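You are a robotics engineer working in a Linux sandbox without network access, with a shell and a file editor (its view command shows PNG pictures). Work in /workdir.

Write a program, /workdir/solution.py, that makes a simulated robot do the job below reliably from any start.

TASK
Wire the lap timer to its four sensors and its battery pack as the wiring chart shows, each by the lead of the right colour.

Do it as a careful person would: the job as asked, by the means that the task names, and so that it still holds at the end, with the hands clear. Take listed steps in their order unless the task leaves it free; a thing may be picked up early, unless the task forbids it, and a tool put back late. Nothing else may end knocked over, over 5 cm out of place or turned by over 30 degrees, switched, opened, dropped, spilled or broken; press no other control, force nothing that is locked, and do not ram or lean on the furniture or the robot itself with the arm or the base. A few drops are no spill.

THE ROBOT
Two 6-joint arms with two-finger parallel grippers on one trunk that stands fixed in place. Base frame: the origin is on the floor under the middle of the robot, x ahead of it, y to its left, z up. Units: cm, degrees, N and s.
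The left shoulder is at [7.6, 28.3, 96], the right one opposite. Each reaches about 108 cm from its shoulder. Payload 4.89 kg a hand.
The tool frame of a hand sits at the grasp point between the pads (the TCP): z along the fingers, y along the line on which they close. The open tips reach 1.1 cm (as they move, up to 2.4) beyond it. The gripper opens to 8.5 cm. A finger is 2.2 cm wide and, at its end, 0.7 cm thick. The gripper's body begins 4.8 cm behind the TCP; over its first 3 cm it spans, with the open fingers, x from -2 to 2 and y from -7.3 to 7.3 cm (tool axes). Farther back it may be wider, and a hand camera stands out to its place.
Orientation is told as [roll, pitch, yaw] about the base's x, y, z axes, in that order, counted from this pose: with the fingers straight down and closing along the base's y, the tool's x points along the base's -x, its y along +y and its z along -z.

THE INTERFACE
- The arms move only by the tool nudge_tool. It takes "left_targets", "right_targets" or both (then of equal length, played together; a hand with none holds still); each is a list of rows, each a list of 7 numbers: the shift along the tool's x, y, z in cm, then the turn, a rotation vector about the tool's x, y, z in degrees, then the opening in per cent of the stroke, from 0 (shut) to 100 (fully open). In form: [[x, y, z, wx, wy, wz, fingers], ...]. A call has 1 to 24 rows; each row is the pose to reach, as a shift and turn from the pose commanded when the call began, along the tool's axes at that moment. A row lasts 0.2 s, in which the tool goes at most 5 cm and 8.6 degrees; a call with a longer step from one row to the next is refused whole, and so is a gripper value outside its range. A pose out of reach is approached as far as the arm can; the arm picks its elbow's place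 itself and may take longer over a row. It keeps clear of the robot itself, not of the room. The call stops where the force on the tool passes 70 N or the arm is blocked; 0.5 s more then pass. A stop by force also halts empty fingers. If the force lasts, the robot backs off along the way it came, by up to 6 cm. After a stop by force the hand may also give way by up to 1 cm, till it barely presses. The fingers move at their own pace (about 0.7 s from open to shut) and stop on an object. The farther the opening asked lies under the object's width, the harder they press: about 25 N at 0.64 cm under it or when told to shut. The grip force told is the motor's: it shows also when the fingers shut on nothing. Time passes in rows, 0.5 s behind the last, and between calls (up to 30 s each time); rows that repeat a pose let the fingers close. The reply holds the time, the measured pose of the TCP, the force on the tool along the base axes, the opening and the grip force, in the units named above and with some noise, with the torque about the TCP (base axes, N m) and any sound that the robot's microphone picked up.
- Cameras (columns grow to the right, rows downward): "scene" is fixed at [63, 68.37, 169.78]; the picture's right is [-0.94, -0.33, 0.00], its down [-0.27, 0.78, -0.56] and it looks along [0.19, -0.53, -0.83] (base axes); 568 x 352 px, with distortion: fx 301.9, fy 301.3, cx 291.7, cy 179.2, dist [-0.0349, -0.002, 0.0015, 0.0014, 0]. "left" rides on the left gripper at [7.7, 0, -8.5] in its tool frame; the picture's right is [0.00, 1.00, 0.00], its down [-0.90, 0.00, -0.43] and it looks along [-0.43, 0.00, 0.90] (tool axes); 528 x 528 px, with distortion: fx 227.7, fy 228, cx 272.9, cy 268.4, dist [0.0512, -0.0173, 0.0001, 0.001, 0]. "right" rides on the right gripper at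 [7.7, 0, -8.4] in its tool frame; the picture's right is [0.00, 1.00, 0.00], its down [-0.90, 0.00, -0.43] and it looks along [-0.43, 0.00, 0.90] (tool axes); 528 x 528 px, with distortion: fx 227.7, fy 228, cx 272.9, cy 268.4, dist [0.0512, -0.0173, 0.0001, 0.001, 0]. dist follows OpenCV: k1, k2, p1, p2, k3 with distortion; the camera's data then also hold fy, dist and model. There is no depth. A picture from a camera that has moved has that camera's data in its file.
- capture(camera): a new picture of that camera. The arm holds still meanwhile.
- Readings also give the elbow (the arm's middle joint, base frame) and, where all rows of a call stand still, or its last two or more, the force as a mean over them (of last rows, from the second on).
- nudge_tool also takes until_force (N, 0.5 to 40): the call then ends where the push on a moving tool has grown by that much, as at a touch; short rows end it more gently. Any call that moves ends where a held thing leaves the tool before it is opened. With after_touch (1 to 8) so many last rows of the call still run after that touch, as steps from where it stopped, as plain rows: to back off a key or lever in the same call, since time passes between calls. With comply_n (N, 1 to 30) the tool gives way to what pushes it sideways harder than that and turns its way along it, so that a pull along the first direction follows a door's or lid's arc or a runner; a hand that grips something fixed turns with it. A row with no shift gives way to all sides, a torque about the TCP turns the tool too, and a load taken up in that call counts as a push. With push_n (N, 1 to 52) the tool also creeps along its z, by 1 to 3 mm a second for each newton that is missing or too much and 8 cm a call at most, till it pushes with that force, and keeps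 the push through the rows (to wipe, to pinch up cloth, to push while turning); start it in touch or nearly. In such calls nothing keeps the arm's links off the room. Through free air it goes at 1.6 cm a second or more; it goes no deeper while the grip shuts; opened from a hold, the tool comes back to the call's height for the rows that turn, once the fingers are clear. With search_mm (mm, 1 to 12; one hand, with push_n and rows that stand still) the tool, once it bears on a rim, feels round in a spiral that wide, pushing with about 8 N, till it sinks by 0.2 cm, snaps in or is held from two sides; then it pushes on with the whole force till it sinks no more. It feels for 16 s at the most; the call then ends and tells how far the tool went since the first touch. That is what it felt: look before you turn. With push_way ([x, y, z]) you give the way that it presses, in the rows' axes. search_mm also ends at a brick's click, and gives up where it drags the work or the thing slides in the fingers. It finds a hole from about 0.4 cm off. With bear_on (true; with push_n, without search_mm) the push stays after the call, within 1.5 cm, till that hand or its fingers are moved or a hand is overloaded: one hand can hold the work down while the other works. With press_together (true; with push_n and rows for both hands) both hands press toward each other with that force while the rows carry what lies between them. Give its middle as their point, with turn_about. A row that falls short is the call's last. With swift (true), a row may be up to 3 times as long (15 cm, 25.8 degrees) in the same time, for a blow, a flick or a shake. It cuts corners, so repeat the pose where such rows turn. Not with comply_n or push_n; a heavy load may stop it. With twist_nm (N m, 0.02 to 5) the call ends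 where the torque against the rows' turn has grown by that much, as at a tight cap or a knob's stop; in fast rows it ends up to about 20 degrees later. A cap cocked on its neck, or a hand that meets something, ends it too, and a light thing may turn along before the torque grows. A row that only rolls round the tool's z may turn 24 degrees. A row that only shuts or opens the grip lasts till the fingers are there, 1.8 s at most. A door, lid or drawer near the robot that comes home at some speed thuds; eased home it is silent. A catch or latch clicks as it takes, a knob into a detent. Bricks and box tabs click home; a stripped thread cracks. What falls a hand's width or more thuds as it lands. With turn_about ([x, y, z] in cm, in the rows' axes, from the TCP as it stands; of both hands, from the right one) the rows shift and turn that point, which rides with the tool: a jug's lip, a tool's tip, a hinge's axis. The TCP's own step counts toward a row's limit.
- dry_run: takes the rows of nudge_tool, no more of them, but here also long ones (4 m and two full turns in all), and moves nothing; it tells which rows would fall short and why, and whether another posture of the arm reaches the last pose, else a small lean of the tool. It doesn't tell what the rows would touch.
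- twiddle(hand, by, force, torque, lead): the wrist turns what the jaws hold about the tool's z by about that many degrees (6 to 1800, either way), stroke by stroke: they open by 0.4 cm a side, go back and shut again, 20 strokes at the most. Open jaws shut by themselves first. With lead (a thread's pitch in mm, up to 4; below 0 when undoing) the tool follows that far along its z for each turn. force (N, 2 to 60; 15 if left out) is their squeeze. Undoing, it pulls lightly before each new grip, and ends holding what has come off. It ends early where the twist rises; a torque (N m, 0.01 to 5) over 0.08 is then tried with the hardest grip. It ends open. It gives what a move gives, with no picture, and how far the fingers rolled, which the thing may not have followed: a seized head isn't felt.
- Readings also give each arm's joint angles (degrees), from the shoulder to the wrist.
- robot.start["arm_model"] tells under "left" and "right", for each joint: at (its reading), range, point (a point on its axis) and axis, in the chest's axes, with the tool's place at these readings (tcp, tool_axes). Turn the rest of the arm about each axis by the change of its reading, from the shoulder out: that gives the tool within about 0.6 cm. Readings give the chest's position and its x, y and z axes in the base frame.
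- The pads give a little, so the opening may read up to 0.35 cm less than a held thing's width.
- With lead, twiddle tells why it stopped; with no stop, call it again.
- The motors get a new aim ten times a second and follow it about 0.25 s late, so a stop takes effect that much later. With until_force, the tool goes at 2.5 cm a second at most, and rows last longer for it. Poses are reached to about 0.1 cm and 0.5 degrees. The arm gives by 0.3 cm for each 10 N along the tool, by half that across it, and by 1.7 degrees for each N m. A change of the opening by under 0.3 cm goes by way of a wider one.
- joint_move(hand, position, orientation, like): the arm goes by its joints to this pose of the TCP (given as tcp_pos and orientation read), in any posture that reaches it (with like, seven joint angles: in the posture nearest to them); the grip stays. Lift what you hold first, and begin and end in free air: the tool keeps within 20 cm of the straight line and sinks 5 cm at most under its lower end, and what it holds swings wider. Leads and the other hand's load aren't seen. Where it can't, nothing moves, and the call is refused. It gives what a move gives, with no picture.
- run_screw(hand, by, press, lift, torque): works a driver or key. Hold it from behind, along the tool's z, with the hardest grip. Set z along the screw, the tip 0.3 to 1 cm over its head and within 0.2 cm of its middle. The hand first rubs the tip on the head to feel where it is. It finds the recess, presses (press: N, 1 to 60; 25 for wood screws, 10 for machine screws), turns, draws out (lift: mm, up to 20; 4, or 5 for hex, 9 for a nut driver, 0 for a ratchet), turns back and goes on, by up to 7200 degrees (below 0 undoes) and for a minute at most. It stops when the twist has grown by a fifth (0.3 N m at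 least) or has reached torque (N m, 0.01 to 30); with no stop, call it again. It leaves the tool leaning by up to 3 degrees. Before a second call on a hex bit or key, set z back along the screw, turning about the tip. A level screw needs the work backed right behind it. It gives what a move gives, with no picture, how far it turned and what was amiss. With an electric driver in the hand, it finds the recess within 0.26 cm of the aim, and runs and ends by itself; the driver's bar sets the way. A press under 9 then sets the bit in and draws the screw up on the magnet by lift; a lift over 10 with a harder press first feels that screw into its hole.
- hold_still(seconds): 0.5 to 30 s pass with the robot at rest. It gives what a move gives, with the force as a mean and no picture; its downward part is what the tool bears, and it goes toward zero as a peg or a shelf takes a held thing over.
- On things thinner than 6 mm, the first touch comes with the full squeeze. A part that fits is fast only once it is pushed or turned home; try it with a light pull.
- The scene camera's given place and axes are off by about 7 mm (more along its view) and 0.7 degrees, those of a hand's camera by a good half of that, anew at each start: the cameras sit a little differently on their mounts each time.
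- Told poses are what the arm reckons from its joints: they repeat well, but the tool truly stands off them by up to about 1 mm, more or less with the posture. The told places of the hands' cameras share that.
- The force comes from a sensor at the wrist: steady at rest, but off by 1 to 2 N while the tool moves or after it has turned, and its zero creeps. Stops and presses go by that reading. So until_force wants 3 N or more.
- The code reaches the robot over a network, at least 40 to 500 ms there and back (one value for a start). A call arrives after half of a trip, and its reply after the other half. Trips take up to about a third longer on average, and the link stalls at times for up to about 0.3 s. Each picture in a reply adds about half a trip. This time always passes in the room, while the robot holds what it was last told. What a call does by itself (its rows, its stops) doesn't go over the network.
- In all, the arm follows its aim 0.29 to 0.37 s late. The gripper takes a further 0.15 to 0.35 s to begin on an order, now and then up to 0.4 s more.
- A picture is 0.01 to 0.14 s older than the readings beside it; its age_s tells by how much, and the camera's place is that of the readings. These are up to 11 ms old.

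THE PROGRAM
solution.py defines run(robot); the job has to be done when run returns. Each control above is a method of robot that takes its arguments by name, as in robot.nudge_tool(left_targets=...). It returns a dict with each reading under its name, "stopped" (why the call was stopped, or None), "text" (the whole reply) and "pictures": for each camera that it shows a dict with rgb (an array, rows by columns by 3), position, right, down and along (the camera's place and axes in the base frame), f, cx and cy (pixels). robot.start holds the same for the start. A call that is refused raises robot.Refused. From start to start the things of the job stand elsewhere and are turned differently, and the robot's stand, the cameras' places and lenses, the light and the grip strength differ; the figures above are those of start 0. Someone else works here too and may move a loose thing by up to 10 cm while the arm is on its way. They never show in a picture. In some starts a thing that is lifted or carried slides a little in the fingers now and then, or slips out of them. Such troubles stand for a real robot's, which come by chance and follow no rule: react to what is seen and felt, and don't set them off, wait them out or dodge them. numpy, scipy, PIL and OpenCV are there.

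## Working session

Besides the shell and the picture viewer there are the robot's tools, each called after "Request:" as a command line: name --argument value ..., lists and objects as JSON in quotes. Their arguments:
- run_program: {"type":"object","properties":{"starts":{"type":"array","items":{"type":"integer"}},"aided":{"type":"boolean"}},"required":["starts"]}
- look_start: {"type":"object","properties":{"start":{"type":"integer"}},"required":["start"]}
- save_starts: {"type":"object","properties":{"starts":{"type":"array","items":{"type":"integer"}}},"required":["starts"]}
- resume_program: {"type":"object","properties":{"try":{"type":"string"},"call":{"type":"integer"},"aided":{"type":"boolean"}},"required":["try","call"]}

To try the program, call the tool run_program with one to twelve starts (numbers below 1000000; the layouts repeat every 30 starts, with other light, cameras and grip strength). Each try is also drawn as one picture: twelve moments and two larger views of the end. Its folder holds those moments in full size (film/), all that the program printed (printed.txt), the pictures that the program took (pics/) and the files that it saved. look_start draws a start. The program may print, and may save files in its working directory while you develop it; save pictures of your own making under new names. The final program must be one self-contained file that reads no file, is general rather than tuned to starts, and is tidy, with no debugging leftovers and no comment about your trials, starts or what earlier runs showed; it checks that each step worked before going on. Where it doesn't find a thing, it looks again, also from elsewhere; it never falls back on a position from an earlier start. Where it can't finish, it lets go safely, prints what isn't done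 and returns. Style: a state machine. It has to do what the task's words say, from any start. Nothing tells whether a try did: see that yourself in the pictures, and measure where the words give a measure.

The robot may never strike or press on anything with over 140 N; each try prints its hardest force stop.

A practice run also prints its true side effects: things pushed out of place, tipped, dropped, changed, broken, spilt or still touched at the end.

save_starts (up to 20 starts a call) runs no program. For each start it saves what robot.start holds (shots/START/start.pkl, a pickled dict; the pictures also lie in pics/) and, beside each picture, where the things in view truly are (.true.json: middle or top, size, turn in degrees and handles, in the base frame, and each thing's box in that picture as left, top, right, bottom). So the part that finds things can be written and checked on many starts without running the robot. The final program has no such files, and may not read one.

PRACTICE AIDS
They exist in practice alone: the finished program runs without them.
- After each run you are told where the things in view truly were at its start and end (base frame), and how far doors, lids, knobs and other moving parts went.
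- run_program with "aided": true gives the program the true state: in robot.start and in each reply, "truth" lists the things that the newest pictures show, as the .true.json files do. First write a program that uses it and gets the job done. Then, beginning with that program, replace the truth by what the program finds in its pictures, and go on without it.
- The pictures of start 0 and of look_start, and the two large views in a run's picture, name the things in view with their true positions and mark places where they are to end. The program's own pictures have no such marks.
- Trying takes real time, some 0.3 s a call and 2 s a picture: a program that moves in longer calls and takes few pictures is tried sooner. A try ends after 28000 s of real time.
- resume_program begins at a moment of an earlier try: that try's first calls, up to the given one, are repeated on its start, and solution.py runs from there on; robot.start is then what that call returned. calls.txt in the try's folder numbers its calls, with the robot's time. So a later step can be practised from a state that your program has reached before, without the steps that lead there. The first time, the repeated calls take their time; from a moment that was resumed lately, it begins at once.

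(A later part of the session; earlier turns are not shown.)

View /workdir/tmp/scenes1.png

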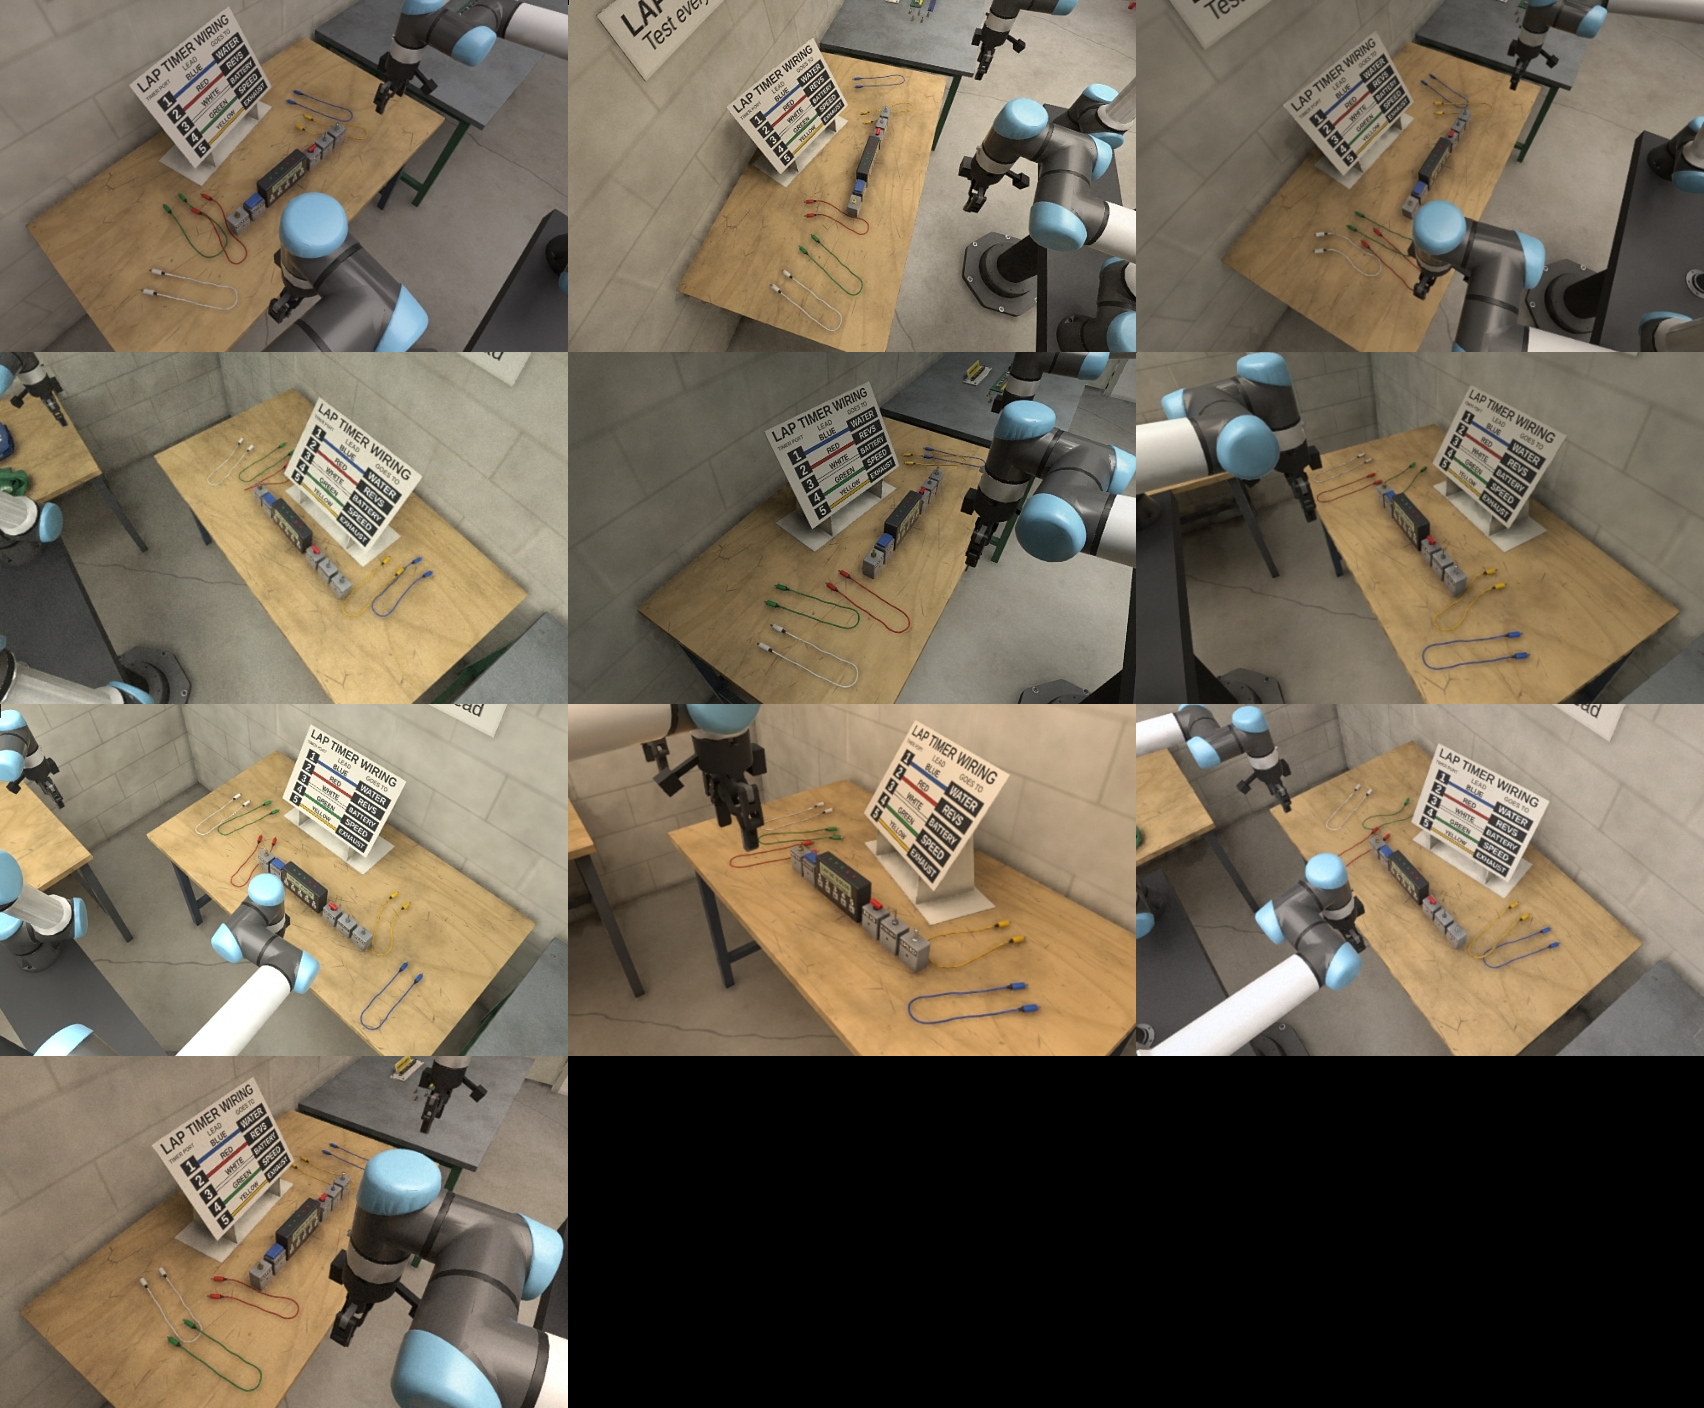

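View /workdir/tmp/scenes2.png

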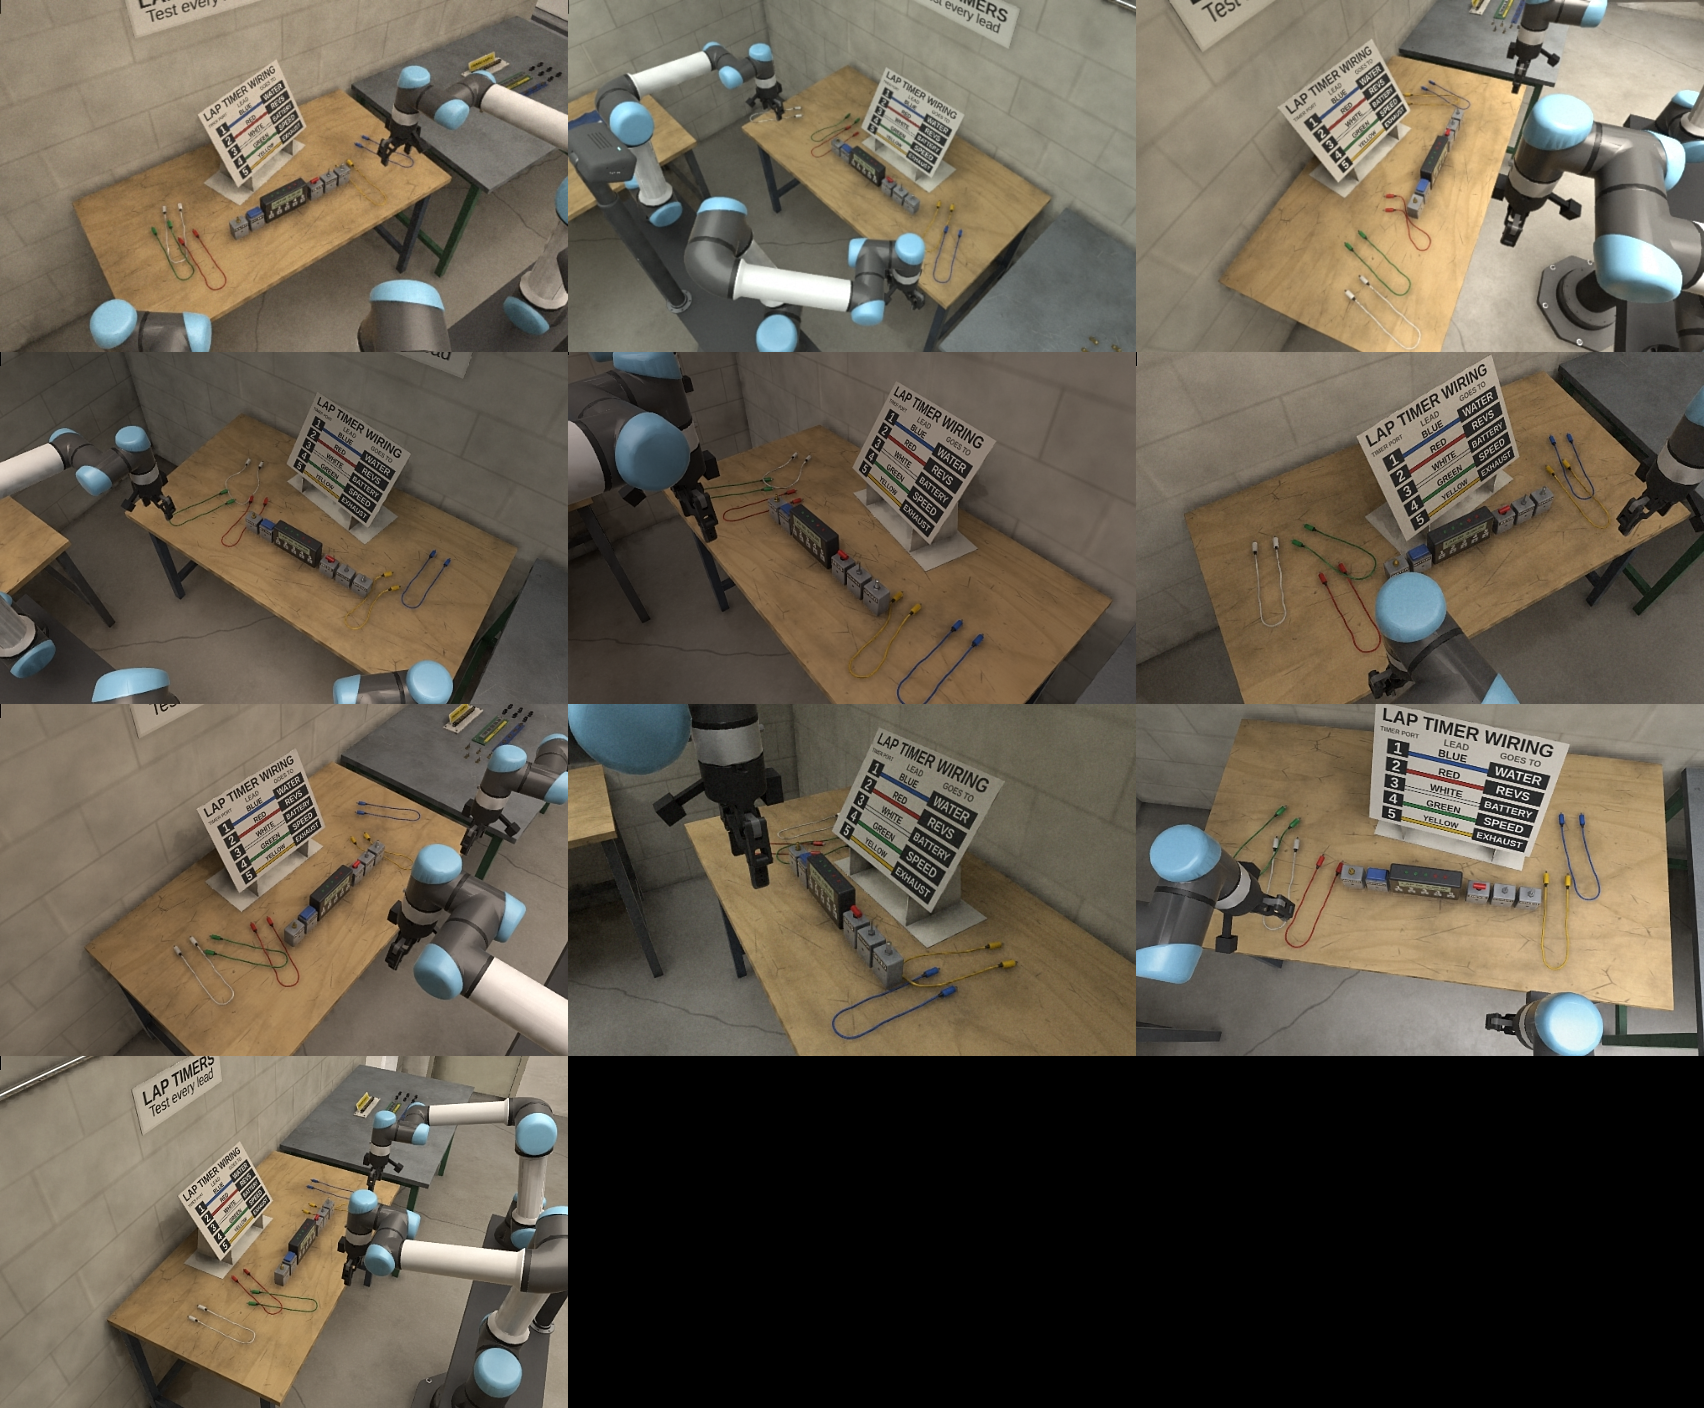

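```bash
cd /workdir; cat > base.py <<'E'
import numpy as np, cv2, pickle, time
from scipy.spatial.transform import Rotation as Rot
R0=np.diag([-1.,1.,-1.])
def rpy(r,p,y): return Rot.from_euler('xyz',[r,p,y],degrees=True).as_matrix()@R0
def tool(tilt,yaw): return rpy(0,-tilt,yaw)
class Arm:
    def __init__(s,robot,name):
        s.robot=robot; s.name=name; s.grip=100; s.take(robot.start)
    def take(s,r):
        s.last=r; s.p=np.array(r[s.name+'_tcp_pos'],float); s.R=rpy(*r[s.name+'_orientation']); s.width=r[s.name+'_width']; s.f=np.array(r[s.name+'_ft_force'])
    def rows(s,p,R,grip,step=4.0,ang=7.0):
        d=s.R.T@(np.asarray(p,float)-s.p); w=Rot.from_matrix(s.R.T@R).as_rotvec(degrees=True)
        n=int(max(1,np.ceil(np.linalg.norm(d)/step),np.ceil(np.linalg.norm(w)/ang)))
        return [[*map(float,d*k/n),*map(float,w*k/n),float(grip)] for k in range(1,n+1)]
    def move(s,p,R=None,grip=None,step=4.0,hold=0,**kw):
        R=s.R if R is None else R
        if grip is not None: s.grip=grip
        while True:
            rows=s.rows(p,R,s.grip,step)
            more=len(rows)+hold>24
            rows=rows[:20] if more else rows+[rows[-1]]*hold
            t=time.time()
            r=s.robot.nudge_tool(**{s.name+'_targets':rows},**kw); s.take(r)
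            print('move',s.name,np.round(p,2),'->',s.p,r[s.name+'_orientation'],'w',s.width,'f',s.f,'stop',r['stopped'],'pics',list(r.get('pictures',{})),'t',r['time'],'wall %.1f'%(time.time()-t))
            if not more or r['stopped']: return r
E
cat base.py > solution.py; cat >> solution.py <<'E'
def run(robot):
    L=Arm(robot,'left'); R=Arm(robot,'right')
    shots=[]
    def cap(a):
        t=time.time(); r=robot.capture(camera=a.name); shots.append((a.name,r)); print('cap wall',time.time()-t); return r
    R.move([55,-40,110])
    r=L.move([72,8,95],tool(25,0)); print(r['text']); print(r.keys())
    print(cap(L)['text'])
    L.move([76,12,83],tool(25,0)); cap(L)
    L.move([76,2,83],tool(25,0)); cap(L)
    L.move([76,-8,83],tool(25,0)); cap(L)
    L.move([76,-16,83],tool(25,0)); cap(L)
    L.move([76,-16,95],tool(25,0))
    L.move([86,45,90],tool(25,0)); cap(L)
    L.move([88,50,80],tool(25,0)); cap(L)
    for tilt in (0,20,30,40):
        for x in (100,105,110):
            rows=L.rows([x,40,75.5],tool(tilt,0),100,100,100)
            r=robot.dry_run(left_targets=rows); print(tilt,x,r['text'] if isinstance(r,dict) else r)
    print(r)
    pickle.dump(shots,open('shots.pkl','wb'))
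E
```

```text
(no output)
```

Request:
run_program --starts '[0]' --aided true

```text
start 0: the program ran to its end; ended at 27 s after 28 calls; force stops 0; side effects: none; picture: runs/004_start0/film.png
truly, at the start (base frame, cm): blue lead middle [89.0, -51.1, 74.3]; blue plug middle [99.0, -41.3, 74.7], turned -58.0 degrees; blue plug middle [102.1, -46.2, 74.7], turned -58.0 degrees; red lead middle [87.3, 30.5, 74.3]; red plug middle [100.9, 32.1, 74.7], turned -93.0 degrees; red plug middle [100.6, 26.3, 74.7], turned -93.0 degrees; white lead middle [76.3, 55.2, 74.3]; white plug middle [90.3, 55.2, 74.7], turned -102.0 degrees; white plug middle [89.1, 49.5, 74.7], turned -102.0 degrees; green lead middle [75.7, 38.9, 74.3]; green plug middle [89.7, 37.9, 74.7], turned -106.0 degrees; green plug middle [88.1, 32.3, 74.7], turned -106.0 degrees; yellow lead middle [96.8, -25.3, 74.3]; yellow plug middle [110.5, -28.4, 74.7], turned -115.0 degrees; yellow plug middle [108.1, -33.7, 74.7], turned -115.0 degrees
truly, at the end (base frame, cm): blue lead middle [89.0, -51.1, 74.3]; blue plug middle [99.0, -41.3, 74.7], turned -58.0 degrees; blue plug middle [102.1, -46.2, 74.7], turned -58.0 degrees; red lead middle [87.3, 30.5, 74.3]; red plug middle [100.9, 32.1, 74.7], turned -93.0 degrees; red plug middle [100.6, 26.3, 74.7], turned -93.0 degrees; white lead middle [76.3, 55.2, 74.3]; white plug middle [90.3, 55.2, 74.7], turned -102.0 degrees; white plug middle [89.1, 49.5, 74.7], turned -102.0 degrees; green lead middle [75.7, 38.9, 74.3]; green plug middle [89.7, 37.9, 74.7], turned -106.0 degrees; green plug middle [88.1, 32.3, 74.7], turned -106.0 degrees; yellow lead middle [96.8, -25.3, 74.3]; yellow plug middle [110.5, -28.4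, 74.7], turned -115.0 degrees; yellow plug middle [108.1, -33.7, 74.7], turned -115.0 degrees
rt: row 1 (row 1: joint 3 at its end (1 is at the shoulder); short by 0.7 cm and 0.0 degrees; no clear posture reaches the last pose from here)
40 100 every row is in reach
40 105 every row is in reach
40 110 every row is in reach
{'stopped': None, 'text': 'every row is in reach', 'every row is in reach': '', 'truth': [{'name': 'blue lead', 'centre': [89.0, -51.1, 74.3], 'corners': [[97.1, -42.5, 74.7], [80.1, -54.3, 74.2], [82.7, -57.9, 74.2], [100.2, -47.4, 74.7]], 'top_z': 74.7}, {'name': 'blue plug', 'centre': [99.0, -41.3, 74.7], 'size': [1.4, 1.4, 4.8], 'yaw': -58.0, 'tilt': 90, 'foot_top_z': [74.0, 75.4]}, {'name': 'blue plug', 'centre': [102.1, -46.2, 74.7], 'size': [1.4, 1.4, 4.8], 'yaw': -58.0, 'tilt': 90, 'foot_top_z': [74.0, 75.4]}, {'name': 'red lead', 'centre': [87.3, 30.5, 74.3], 'corners': [[79.5, 34.8, 74.6], [78.9, 28.5, 74.2], [98.5, 26.4, 74.7], [98.8, 32.2, 74.7]], 'top_z': 74.7}, {'name': 'red plug', 'centre': [100.9, 32.1, 74.7], 'size': [1.4, 1.4, 4.8], 'yaw': -93.0, 'tilt': 90, 'foot_top_z': [74.0, 75.4]}, {'name': 'red plug', 'centre': [100.6, 26.3, 74.7], 'size': [1.4, 1.4, 4.8], 'yaw': -93.0, 'tilt': 90, 'foot_top_z': [74.0, 75.4]}, {'name': 'white lead', 'centre': [76.3, 55.2, 74.3], 'corners': [[67.2, 59.0, 74.2], [66.5, 54.9, 74.2], [87.0, 50.0, 74.7], [88.2, 55.6, 74.7]], 'top_z': 74.7}, {'name': 'white plug', 'centre': [90.3, 55.2, 74.7], 'size': [1.4, 1.4, 4.8], 'yaw': -102.0, 'tilt': 90, 'foot_top_z': [74.0, 75.4]}, {'name': 'white plug', 'centre': [89.1, 49.5, 74.7], 'size': [1.4, 1.4, 4.8], 'yaw': -102.0, 'tilt': 90, 'foot_top_z': [74.0, 75.4]}, {'name': 'green lead', 'centre': [75.7, 38.9, 74.3], 'corners': [[66.9, 43.3, 74.2], [66.0, 39.3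, 74.2], [86.0, 32.9, 74.7], [87.6, 38.5, 74.7]], 'top_z': 74.7}, {'name': 'green plug', 'centre': [89.7, 37.9, 74.7], 'size': [1.4, 1.4, 4.8], 'yaw': -106.0, 'tilt': 90, 'foot_top_z': [74.0, 75.4]}, {'name': 'green plug', 'centre': [88.1, 32.3, 74.7], 'size': [1.4, 1.4, 4.8], 'yaw': -106.0, 'tilt': 90, 'foot_top_z': [74.0, 75.4]}, {'name': 'yellow lead', 'centre': [96.8, -25.3, 74.3], 'corners': [[89.3, -19.6, 74.2], [87.7, -23.3, 74.2], [106.1, -32.8, 74.7], [108.5, -27.5, 74.7]], 'top_z': 74.7}, {'name': 'yellow plug', 'centre': [110.5, -28.4, 74.7], 'size': [1.4, 1.4, 4.8], 'yaw': -115.0, 'tilt': 90, 'foot_top_z': [74.0, 75.4]}, {'name': 'yellow plug', 'centre': [108.1, -33.7, 74.7], 'size': [1.4, 1.4, 4.8], 'yaw': -115.0, 'tilt': 90, 'foot_top_z': [74.0, 75.4]}], 'pictures': {}}
```

```bash
cd /workdir; ls -R runs/004_start0; cut -c1-260 runs/004_start0/printed.txt | head -90; cat runs/004_start0/calls.txt | cut -c1-200 | head
```

```text
runs/004_start0:
calls.txt
film
film.png
pics
printed.txt
shots.pkl
solution.py

runs/004_start0/film:
00_0s.png
01_0s.png
02_5s.png
03_5s.png
04_12s.png
05_12s.png
06_20s.png
07_20s.png
08_25s.png
09_25s.png
10_27s.png
11_27s.png

runs/004_start0/pics:
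000_left.json
000_left.png
000_right.json
000_right.png
000_scene.json
000_scene.png
004_left.json
004_left.png
006_left.json
006_left.png
008_left.json
008_left.png
011_left.json
011_left.png
013_left.json
013_left.png
017_left.json
017_left.png
019_left.json
019_left.png
move right [ 55 -40 110] -> [ 55.02 -40.02 109.98] [0.2, -0.1, 0.0] w 8.52 f [0.  0.1 0. ] stop None pics [] t 2.2 wall 1.7
move left [72  8 95] -> [72.    7.99 95.03] [0.1, -24.9, 0.0] w 8.52 f [-0.2 -2.6  0.4] stop None pics [] t 5.0 wall 1.8
time: 5.0
left_tcp_pos: [72.0, 7.99, 95.03]
left_orientation: [0.1, -24.9, 0.0]
left_ft_force: [-0.2, -2.6, 0.4]
left_ft_torque: [0.3, 0.0, 0.13]
left_width: 8.52
left_gripper_force: 0.1
left_joint angles: [19.6, 29.7, 0.0, 90.8, 144.1, 98.2, 17.9]
left_elbow: [25.61, 34.31, 132.9]
right_tcp_pos: [55.01, -40.0, 109.97]
right_orientation: [0.0, 0.0, 0.0]
right_ft_force: [0.1, 0.6, -0.4]
right_ft_torque: [-0.09, 0.02, 0.0]
right_width: 8.52
right_gripper_force: 0.1
right_joint angles: [-13.5, -2.4, 0.0, 98.7, 96.3, 90.0, -13.5]
right_elbow: [4.4, -40.91, 138.5]
left joints allow a turn about the tool's z of: [190.0, -150.0]
chest position: [-0.01, 0.01, 96.01]
chest axes: [[1.0, -0.0001, 0.0001], [0.0001, 1.0, 0.0], [-0.0001, 0.0, 1.0]]
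dict_keys(['stopped', 'text', 'time', 'left_tcp_pos', 'left_orientation', 'left_ft_force', 'left_ft_torque', 'left_width', 'left_gripper_force', 'left_joint angles', 'left_elbow', 'right_tcp_pos', 'right_orientation', 'right_ft_force', 'right_ft_torque', 'righ
cap wall 1.425391435623169
taken
move left [76 12 83] -> [76.06 11.93 82.91] [0.0, -24.9, 0.0] w 8.52 f [ 0.1 -2.9  0.6] stop None pics [] t 7.3 wall 1.1
cap wall 0.9013783931732178
move left [76  2 83] -> [75.94  2.03 83.03] [0.1, -24.9, 0.0] w 8.52 f [-0.1 -2.6  0.3] stop None pics [] t 9.4 wall 1.5
cap wall 0.9175214767456055
move left [76 -8 83] -> [76.05 -8.01 83.1 ] [-0.1, -25.3, 0.2] w 8.52 f [ 0.1 -1.9  0.7] stop None pics [] t 11.6 wall 0.9
cap wall 1.172440767288208
move left [ 76 -16  83] -> [ 75.94 -16.02  83.  ] [0.0, -25.1, -0.4] w 8.52 f [ 0.2 -2.6  0.8] stop None pics [] t 13.5 wall 0.9
cap wall 0.8899741172790527
move left [ 76 -16  95] -> [ 75.97 -15.94  95.01] [-0.2, -25.1, 0.1] w 8.52 f [ 0.  -2.3  0.1] stop None pics [] t 16.0 wall 1.4
move left [86 45 90] -> [85.92 45.1  90.07] [0.0, -24.8, 0.0] w 8.52 f [-0.1 -2.6  0.6] stop None pics [] t 20.2 wall 2.3
cap wall 1.1834499835968018
move left [88 50 80] -> [87.92 49.92 80.05] [0.1, -24.8, -0.1] w 8.52 f [ 0.  -2.5  0.8] stop None pics [] t 22.4 wall 0.9
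cap wall 0.9546613693237305
0 100 left hand would fall short: row 1 (row 1: joint 3 at its end (1 is at the shoulder); short by 1.0 cm and 2.0 degrees; no clear posture reaches the last pose from here; it does with the tool turned by [21.0, -21.0, 0.0] degrees about the base axes)
0 105 left hand would fall short: row 1 (row 1: joint 3 at its end (1 is at the shoulder); short by 4.7 cm and 6.0 degrees; no clear posture reaches the last pose from here)
0 110 left hand would fall short: row 1 (row 1: joint 3 at its end (1 is at the shoulder); short by 8.7 cm and 9.0 degrees; no clear posture reaches the last pose from here)
20 100 every row is in reach
20 105 every row is in reach
20 110 left hand would fall short: row 1 (row 1: joint 3 at its end (1 is at the shoulder); short by 3.7 cm and 1.0 degrees; no clear posture reaches the last pose from here)
30 100 every row is in reach
30 105 every row is in reach
30 110 left hand would fall short: row 1 (row 1: joint 3 at its end (1 is at the shoulder); short by 0.7 cm and 0.0 degrees; no clear posture reaches the last pose from here)
40 100 every row is in reach
40 105 every row is in reach
40 110 every row is in reach
{'stopped': None, 'text': 'every row is in reach', 'every row is in reach': '', 'truth': [{'name': 'blue lead', 'centre': [89.0, -51.1, 74.3], 'corners': [[97.1, -42.5, 74.7], [80.1, -54.3, 74.2], [82.7, -57.9, 74.2], [100.2, -47.4, 74.7]], 'top_z': 74.7}, {'n
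1 2.2 s nudge_tool
2 5.0 s nudge_tool
3 5.4 s capture
4 7.3 s nudge_tool
5 7.7 s capture
6 9.4 s nudge_tool
7 9.8 s capture
8 11.6 s nudge_tool
9 11.9 s capture
10 13.5 s nudge_tool
```

View /workdir/runs/004_start0/film.png

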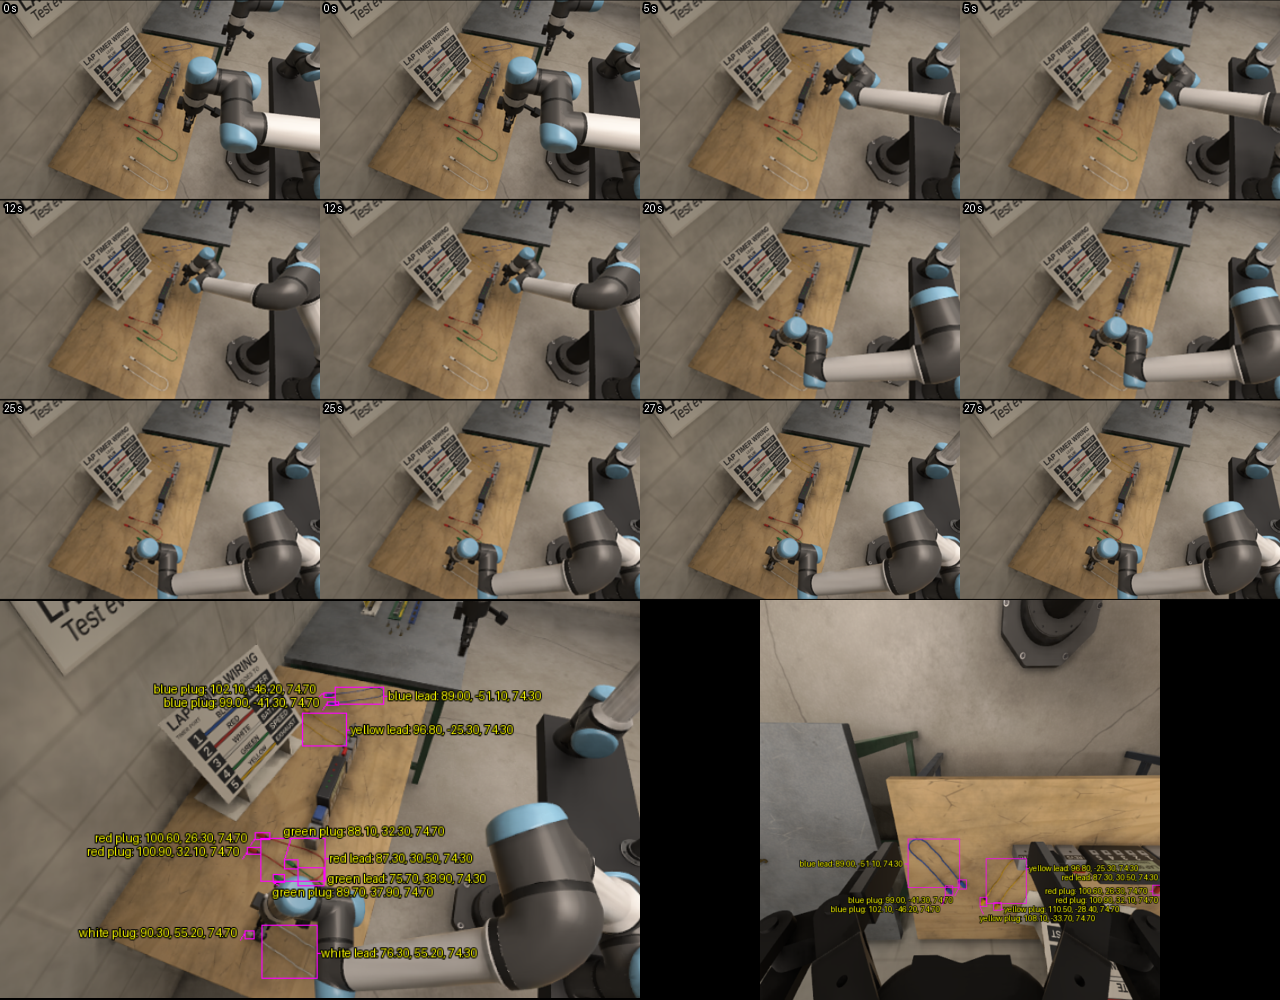

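```bash
cd /workdir; cat > mont.py <<'E'
import sys
from PIL import Image
def mont(files,out,cols=3,rot=True,scale=1,crop=None):
    ims=[Image.open(f).convert('RGB') for f in files]
    if crop: ims=[i.crop(crop) for i in ims]
    if rot: ims=[i.rotate(180) for i in ims]
    if scale!=1: ims=[i.resize((int(i.width*scale),int(i.height*scale)),Image.LANCZOS) for i in ims]
    w=max(i.width for i in ims);h=max(i.height for i in ims)
    cols=min(cols,len(ims))
    W=Image.new('RGB',(w*cols,h*((len(ims)+cols-1)//cols)))
    for k,m in enumerate(ims): W.paste(m,((k%cols)*w,(k//cols)*h))
    W.save(out)
if __name__=='__main__':
    mont(sys.argv[3:],'tmp/m.png',cols=int(sys.argv[1]),scale=float(sys.argv[2]))
E
P=runs/004_start0/pics; python3 mont.py 3 1 $P/004_left.png $P/006_left.png $P/008_left.png $P/011_left.png $P/013_left.png $P/019_left.png
```

```text
(no output)
```

View /workdir/tmp/m.png

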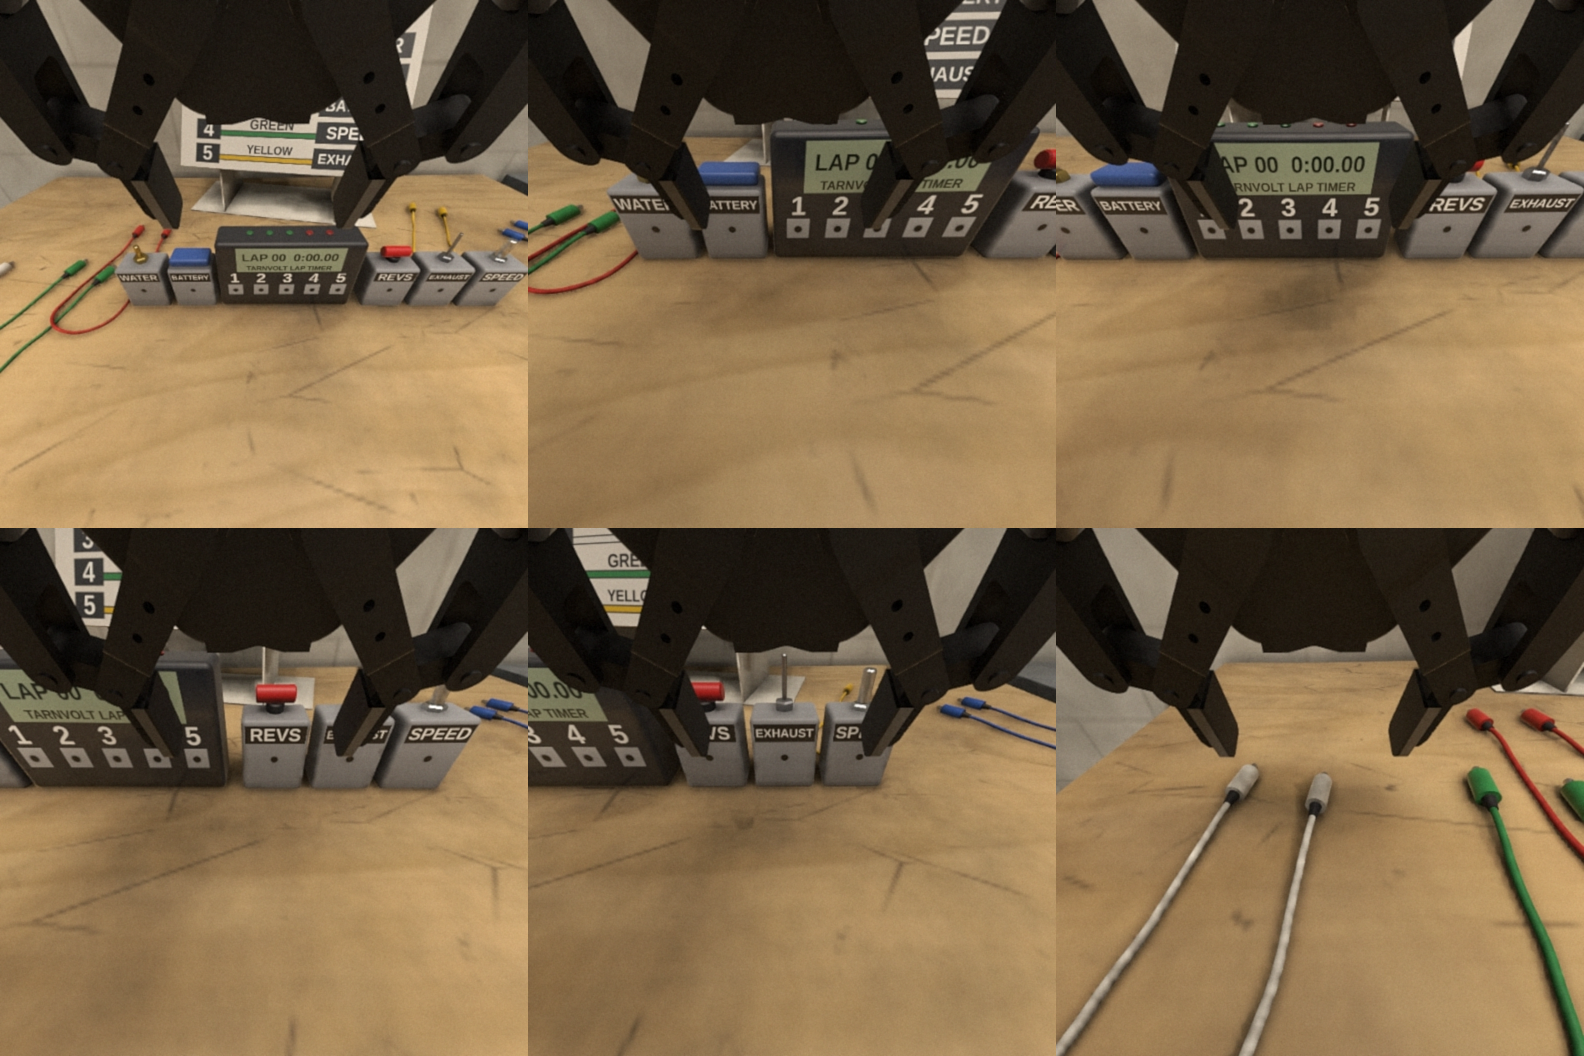

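```bash
cd /workdir; cat > camlib.py <<'E'
import numpy as np, cv2, json
from PIL import Image
class Cam:
    def __init__(s,d):
        s.rgb=d.get('rgb'); s.p=np.array(d['position'],float)
        s.R=np.array([d['right'],d['down'],d['along']],float).T
        u,_,v=np.linalg.svd(s.R); s.R=u@v
        s.K=np.array([[d['f'],0,d['cx']],[0,d.get('fy',d['f']),d['cy']],[0,0,1.]]); s.D=np.array(d.get('dist',[0]*5),float)
    def proj(s,P):
        P=np.asarray(P,float); q=(P-s.p)@s.R; x=q[...,0]/q[...,2]; y=q[...,1]/q[...,2]; r2=x*x+y*y
        k1,k2,p1,p2,k3=s.D; g=1+k1*r2+k2*r2*r2+k3*r2**3
        return np.stack([s.K[0,0]*(x*g+2*p1*x*y+p2*(r2+2*x*x))+s.K[0,2], s.K[1,1]*(y*g+p1*(r2+2*y*y)+2*p2*x*y)+s.K[1,2]],-1)
    def ray(s,uv):
        uv=np.asarray(uv,float); n=cv2.undistortPoints(uv.reshape(-1,1,2),s.K,s.D).reshape(-1,2)
        d=np.c_[n,np.ones(len(n))]@s.R.T; return (d/np.linalg.norm(d,axis=1)[:,None]).reshape(uv.shape[:-1]+(3,))
    def onz(s,uv,z):
        d=s.ray(uv); return s.p+d*((z-s.p[2])/d[...,2])[...,None]
def load(f):
    d=json.load(open(f.replace('.png','.json'))); d['rgb']=np.array(Image.open(f).convert('RGB')); return Cam(d)
def tri(obs):
    A=np.zeros((3,3));b=np.zeros(3)
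    for c,uv in obs:
        d=c.ray(np.array(uv,float)); M=np.eye(3)-np.outer(d,d); A+=M;b+=M@c.p
    return np.linalg.solve(A,b)
def warp(c,o,eu,ev,nu,nv):
    u,v=np.meshgrid(np.arange(nu),np.arange(nv)); P=np.array(o)+u[...,None]*np.array(eu)+v[...,None]*np.array(ev)
    m=c.proj(P).astype(np.float32); return cv2.remap(c.rgb,m[...,0],m[...,1],cv2.INTER_CUBIC)
E
python3 - <<'E'
import sys; sys.path.insert(0,'/workdir')
from camlib import *
P='/workdir/runs/004_start0/pics/'
C=[load(P+f'{n}_left.png') for n in ('004','006','008','011','013','019')]
def uv(k,x,y): return (C[k],(527-(x-(k%3)*528),527-(y-(k//3)*528)))
print('1',tri([uv(0,236,289),uv(1,798,228),uv(2,1212,229),uv(3,35,757)]))
print('5',tri([uv(0,337,289),uv(1,959,228),uv(2,1371,229),uv(3,194,757),uv(4,629,758)]))
print('W',tri([uv(0,143,290),uv(1,655,229)]))
print('B',tri([uv(0,192,290),uv(1,732,229),uv(2,1146,229)]))
print('R',tri([uv(0,390,290),uv(2,1452,229),uv(3,274,757),uv(4,710,757)]))
print('E',tri([uv(0,441,290),uv(2,1525,229),uv(4,784,757)]))
print('S',tri([uv(0,492,290),uv(3,427,758),uv(4,860,758)]))
ims=[warp(c,[87.3,25,86],[0,-.04,0],[0,0,-.04],1400,320) for c in (C[0],C[1],C[3],C[4])]
Image.fromarray(np.vstack(ims)).save('/workdir/tmp/a.png')
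E
```

```text
1 [82.40649827 10.46621252 76.78580826]
5 [82.22845573 -3.07163494 76.91518715]
W [82.30024435 22.71820988 76.7524213 ]
B [82.55735278 16.28699111 76.58101497]
R [82.0655132  -9.87577648 77.04887198]
E [ 82.22303677 -16.27433212  76.90686286]
S [ 82.29677079 -22.84341455  76.8742736 ]
```

View /workdir/tmp/a.png

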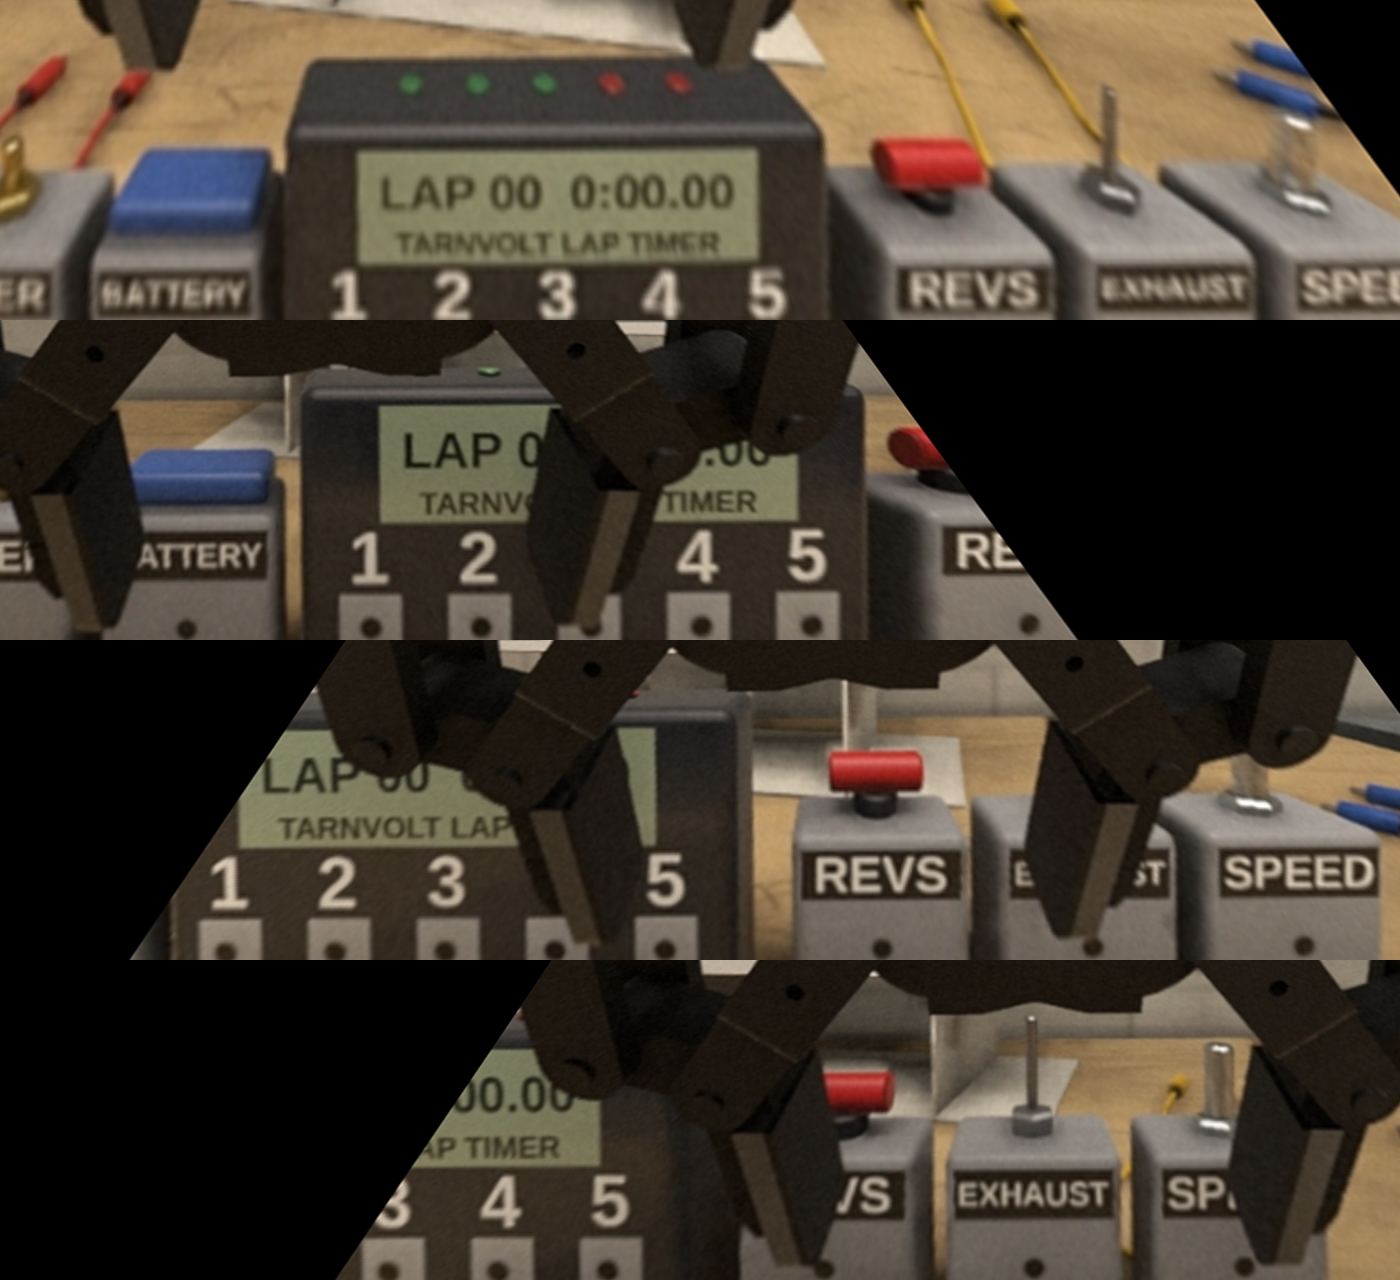

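```bash
cd /workdir; cat base.py > solution.py; cat >> solution.py <<'E'
def plugs(r,name): return [t for t in r['truth'] if t['name']==name+' plug']
def run(robot):
    L=Arm(robot,'left'); R=Arm(robot,'right')
    shots=[]
    def cap(a,name=None):
        r=robot.capture(camera=name or a.name); shots.append((a.name,a.last,r)); print('   ',[(t['centre'],t['yaw'],t['tilt']) for t in plugs(r,'white')]); return r
    R.move([55,-40,110])
    c=np.array([89.1,49.5,74.7]); yaw=-12
    a=np.array([np.cos(np.radians(yaw)),np.sin(np.radians(yaw)),0])
    L.move(c+[-3,0,12],tool(0,yaw)); 
    L.move(c+a*6+[0,0,3],tool(0,yaw)); cap(L)
    L.move(c+[0,0,8],tool(0,yaw+80))
    L.move(c+[0,3,3],tool(10,yaw+90)); cap(L)
    L.move(c+[0,0,8],tool(25,yaw),grip=40)
    T=tool(25,yaw)
    low=c-a*1.2; low[2]=74.0
    p=low-T@np.array([1.1,0,2.4])
    L.move(p+[0,0,1.5],T,hold=2); cap(L)
    r=L.move(p+[0,0,-1],T,step=0.3,until_force=4); print(r['text']); cap(L)
    L.move(L.p+[0,0,0.25],T)
    r=L.move(L.p,T,grip=0); print(r['left_gripper_force']); cap(L)
    L.move(L.p+[0,0,3],T); cap(L)
    L.move([76,36,81],tool(25,0)); cap(L)
    L.move([73,16.3,79.5],tool(25,0)); cap(L); cap(L,'scene')
    R.move([66,-12,92],tool(20,70)); cap(R)
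    pickle.dump(shots,open('shots.pkl','wb'))
E
```

```text
(no output)
```

Request:
run_program --starts '[0]' --aided true

```text
start 0: the program ran to its end; ended at 37 s after 24 calls; force stops 0; side effects: wj white lead b is still touched; picture: runs/005_start0/film.png
truly, at the start (base frame, cm): blue lead middle [89.0, -51.1, 74.3]; blue plug middle [99.0, -41.3, 74.7], turned -58.0 degrees; blue plug middle [102.1, -46.2, 74.7], turned -58.0 degrees; red lead middle [87.3, 30.5, 74.3]; red plug middle [100.9, 32.1, 74.7], turned -93.0 degrees; red plug middle [100.6, 26.3, 74.7], turned -93.0 degrees; white lead middle [76.3, 55.2, 74.3]; white plug middle [90.3, 55.2, 74.7], turned -102.0 degrees; white plug middle [89.1, 49.5, 74.7], turned -102.0 degrees; green lead middle [75.7, 38.9, 74.3]; green plug middle [89.7, 37.9, 74.7], turned -106.0 degrees; green plug middle [88.1, 32.3, 74.7], turned -106.0 degrees; yellow lead middle [96.8, -25.3, 74.3]; yellow plug middle [110.5, -28.4, 74.7], turned -115.0 degrees; yellow plug middle [108.1, -33.7, 74.7], turned -115.0 degrees
truly, at the end (base frame, cm): blue lead middle [89.0, -51.1, 74.3]; blue plug middle [99.0, -41.3, 74.7], turned -58.0 degrees; blue plug middle [102.1, -46.2, 74.7], turned -58.0 degrees; red lead middle [87.3, 30.5, 74.3]; red plug middle [100.9, 32.1, 74.7], turned -93.0 degrees; red plug middle [100.6, 26.3, 74.7], turned -93.0 degrees; white lead middle [70.1, 32.6, 75.0]; white plug middle [85.2, 48.9, 74.7], turned -45.0 degrees; white plug middle [74.2, 16.3, 77.4], turned -90.0 degrees; green lead middle [75.7, 38.9, 74.3]; green plug middle [89.7, 37.9, 74.7], turned -106.0 degrees; green plug middle [88.1, 32.3, 74.7], turned -106.0 degrees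; yellow lead middle [96.8, -25.3, 74.3]
 74.7], -102.0, 90)]
move left [87.91 49.75 75.64] -> [87.95 49.73 76.58] [0.1, -25.1, -11.6] w 3.45 f [-0.5 -0.4  0.9] stop stopped in row 8 (left hand): the force on the tool changed by as much as was asked; the commanded pose now lies on the row's line, as far along as the tool got pics [] t 21.4 wall 2.3
time: 21.4
left_tcp_pos: [87.95, 49.73, 76.58]
left_orientation: [0.1, -25.1, -11.6]
left_ft_force: [-0.5, -0.4, 0.9]
left_ft_torque: [0.05, 0.0, 0.02]
left_width: 3.45
left_gripper_force: 0.0
left_joint angles: [-18.4, 52.5, 0.0, 81.2, 155.8, 77.8, -27.6]
left_elbow: [38.19, 52.0, 121.89]
right_tcp_pos: [55.0, -40.0, 109.98]
right_orientation: [0.0, 0.0, 0.0]
right_ft_force: [-0.2, 0.4, 0.2]
right_ft_torque: [-0.05, -0.03, -0.01]
right_width: 8.52
right_gripper_force: 0.1
right_joint angles: [-13.5, -2.4, 0.0, 98.7, 96.3, 90.0, -13.5]
right_elbow: [4.4, -40.89, 138.5]
left joints allow a turn about the tool's z of: [140.0, -200.0]
chest position: [-0.01, 0.01, 96.01]
chest axes: [[1.0, 0.0, 0.0], [0.0, 1.0, 0.0], [0.0, 0.0, 1.0]]
stopped in row 8 (left hand): the force on the tool changed by as much as was asked; the commanded pose now lies on the row's line, as far along as the tool got
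    [([90.3, 55.2, 74.7], -102.0, 90), ([89.1, 49.5, 74.7], -102.0, 90)]
move left [87.95 49.73 76.83] -> [87.94 49.72 76.77] [0.1, -25.1, -12.1] w 3.45 f [-0.1  0.3  0.1] stop None pics [] t 23.1 wall 1.2
move left [87.94 49.72 76.77] -> [87.95 49.72 76.78] [-0.2, -24.6, -12.0] w 1.41 f [-0.3 -0.2 -0.1] stop None pics [] t 24.9 wall 1.9
24.9
    [([90.3, 55.2, 74.7], -102.0, 90), ([89.1, 49.5, 74.7], -102.0, 90)]
move left [87.95 49.72 79.78] -> [87.97 49.74 79.79] [0.1, -25.0, -12.1] w 1.41 f [-0.2 -0.6 -0.9] stop None pics [] t 26.6 wall 2.2
    [([90.3, 55.2, 74.7], -102.0, 90), ([89.1, 49.5, 77.8], -102.0, 91)]
move left [76 36 81] -> [75.88 35.98 81.04] [-0.1, -25.4, 0.1] w 1.41 f [ 0.  -0.3  0.4] stop None pics [] t 29.2 wall 4.8
    [([90.3, 55.2, 74.7], -91.0, 90), ([77.1, 36.0, 79.0], -90.0, 91)]
move left [73.  16.3 79.5] -> [73.04 16.32 79.49] [-0.1, -24.9, 0.2] w 1.41 f [-0.5  0.5  0.1] stop None pics [] t 31.7 wall 4.6
    [([85.2, 48.9, 74.7], -45.0, 90), ([74.2, 16.3, 77.4], -90.0, 90)]
    [([85.2, 48.9, 74.7], -45.0, 90), ([74.2, 16.3, 77.4], -90.0, 90)]
move right [ 66 -12  92] -> [ 66.02 -11.96  91.95] [-0.2, -19.6, 70.0] w 8.52 f [3.8 0.8 2.6] stop None pics [] t 35.9 wall 5.2
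    [([85.2, 48.9, 74.7], -45.0, 90), ([74.2, 16.3, 77.4], -90.0, 90)]
```

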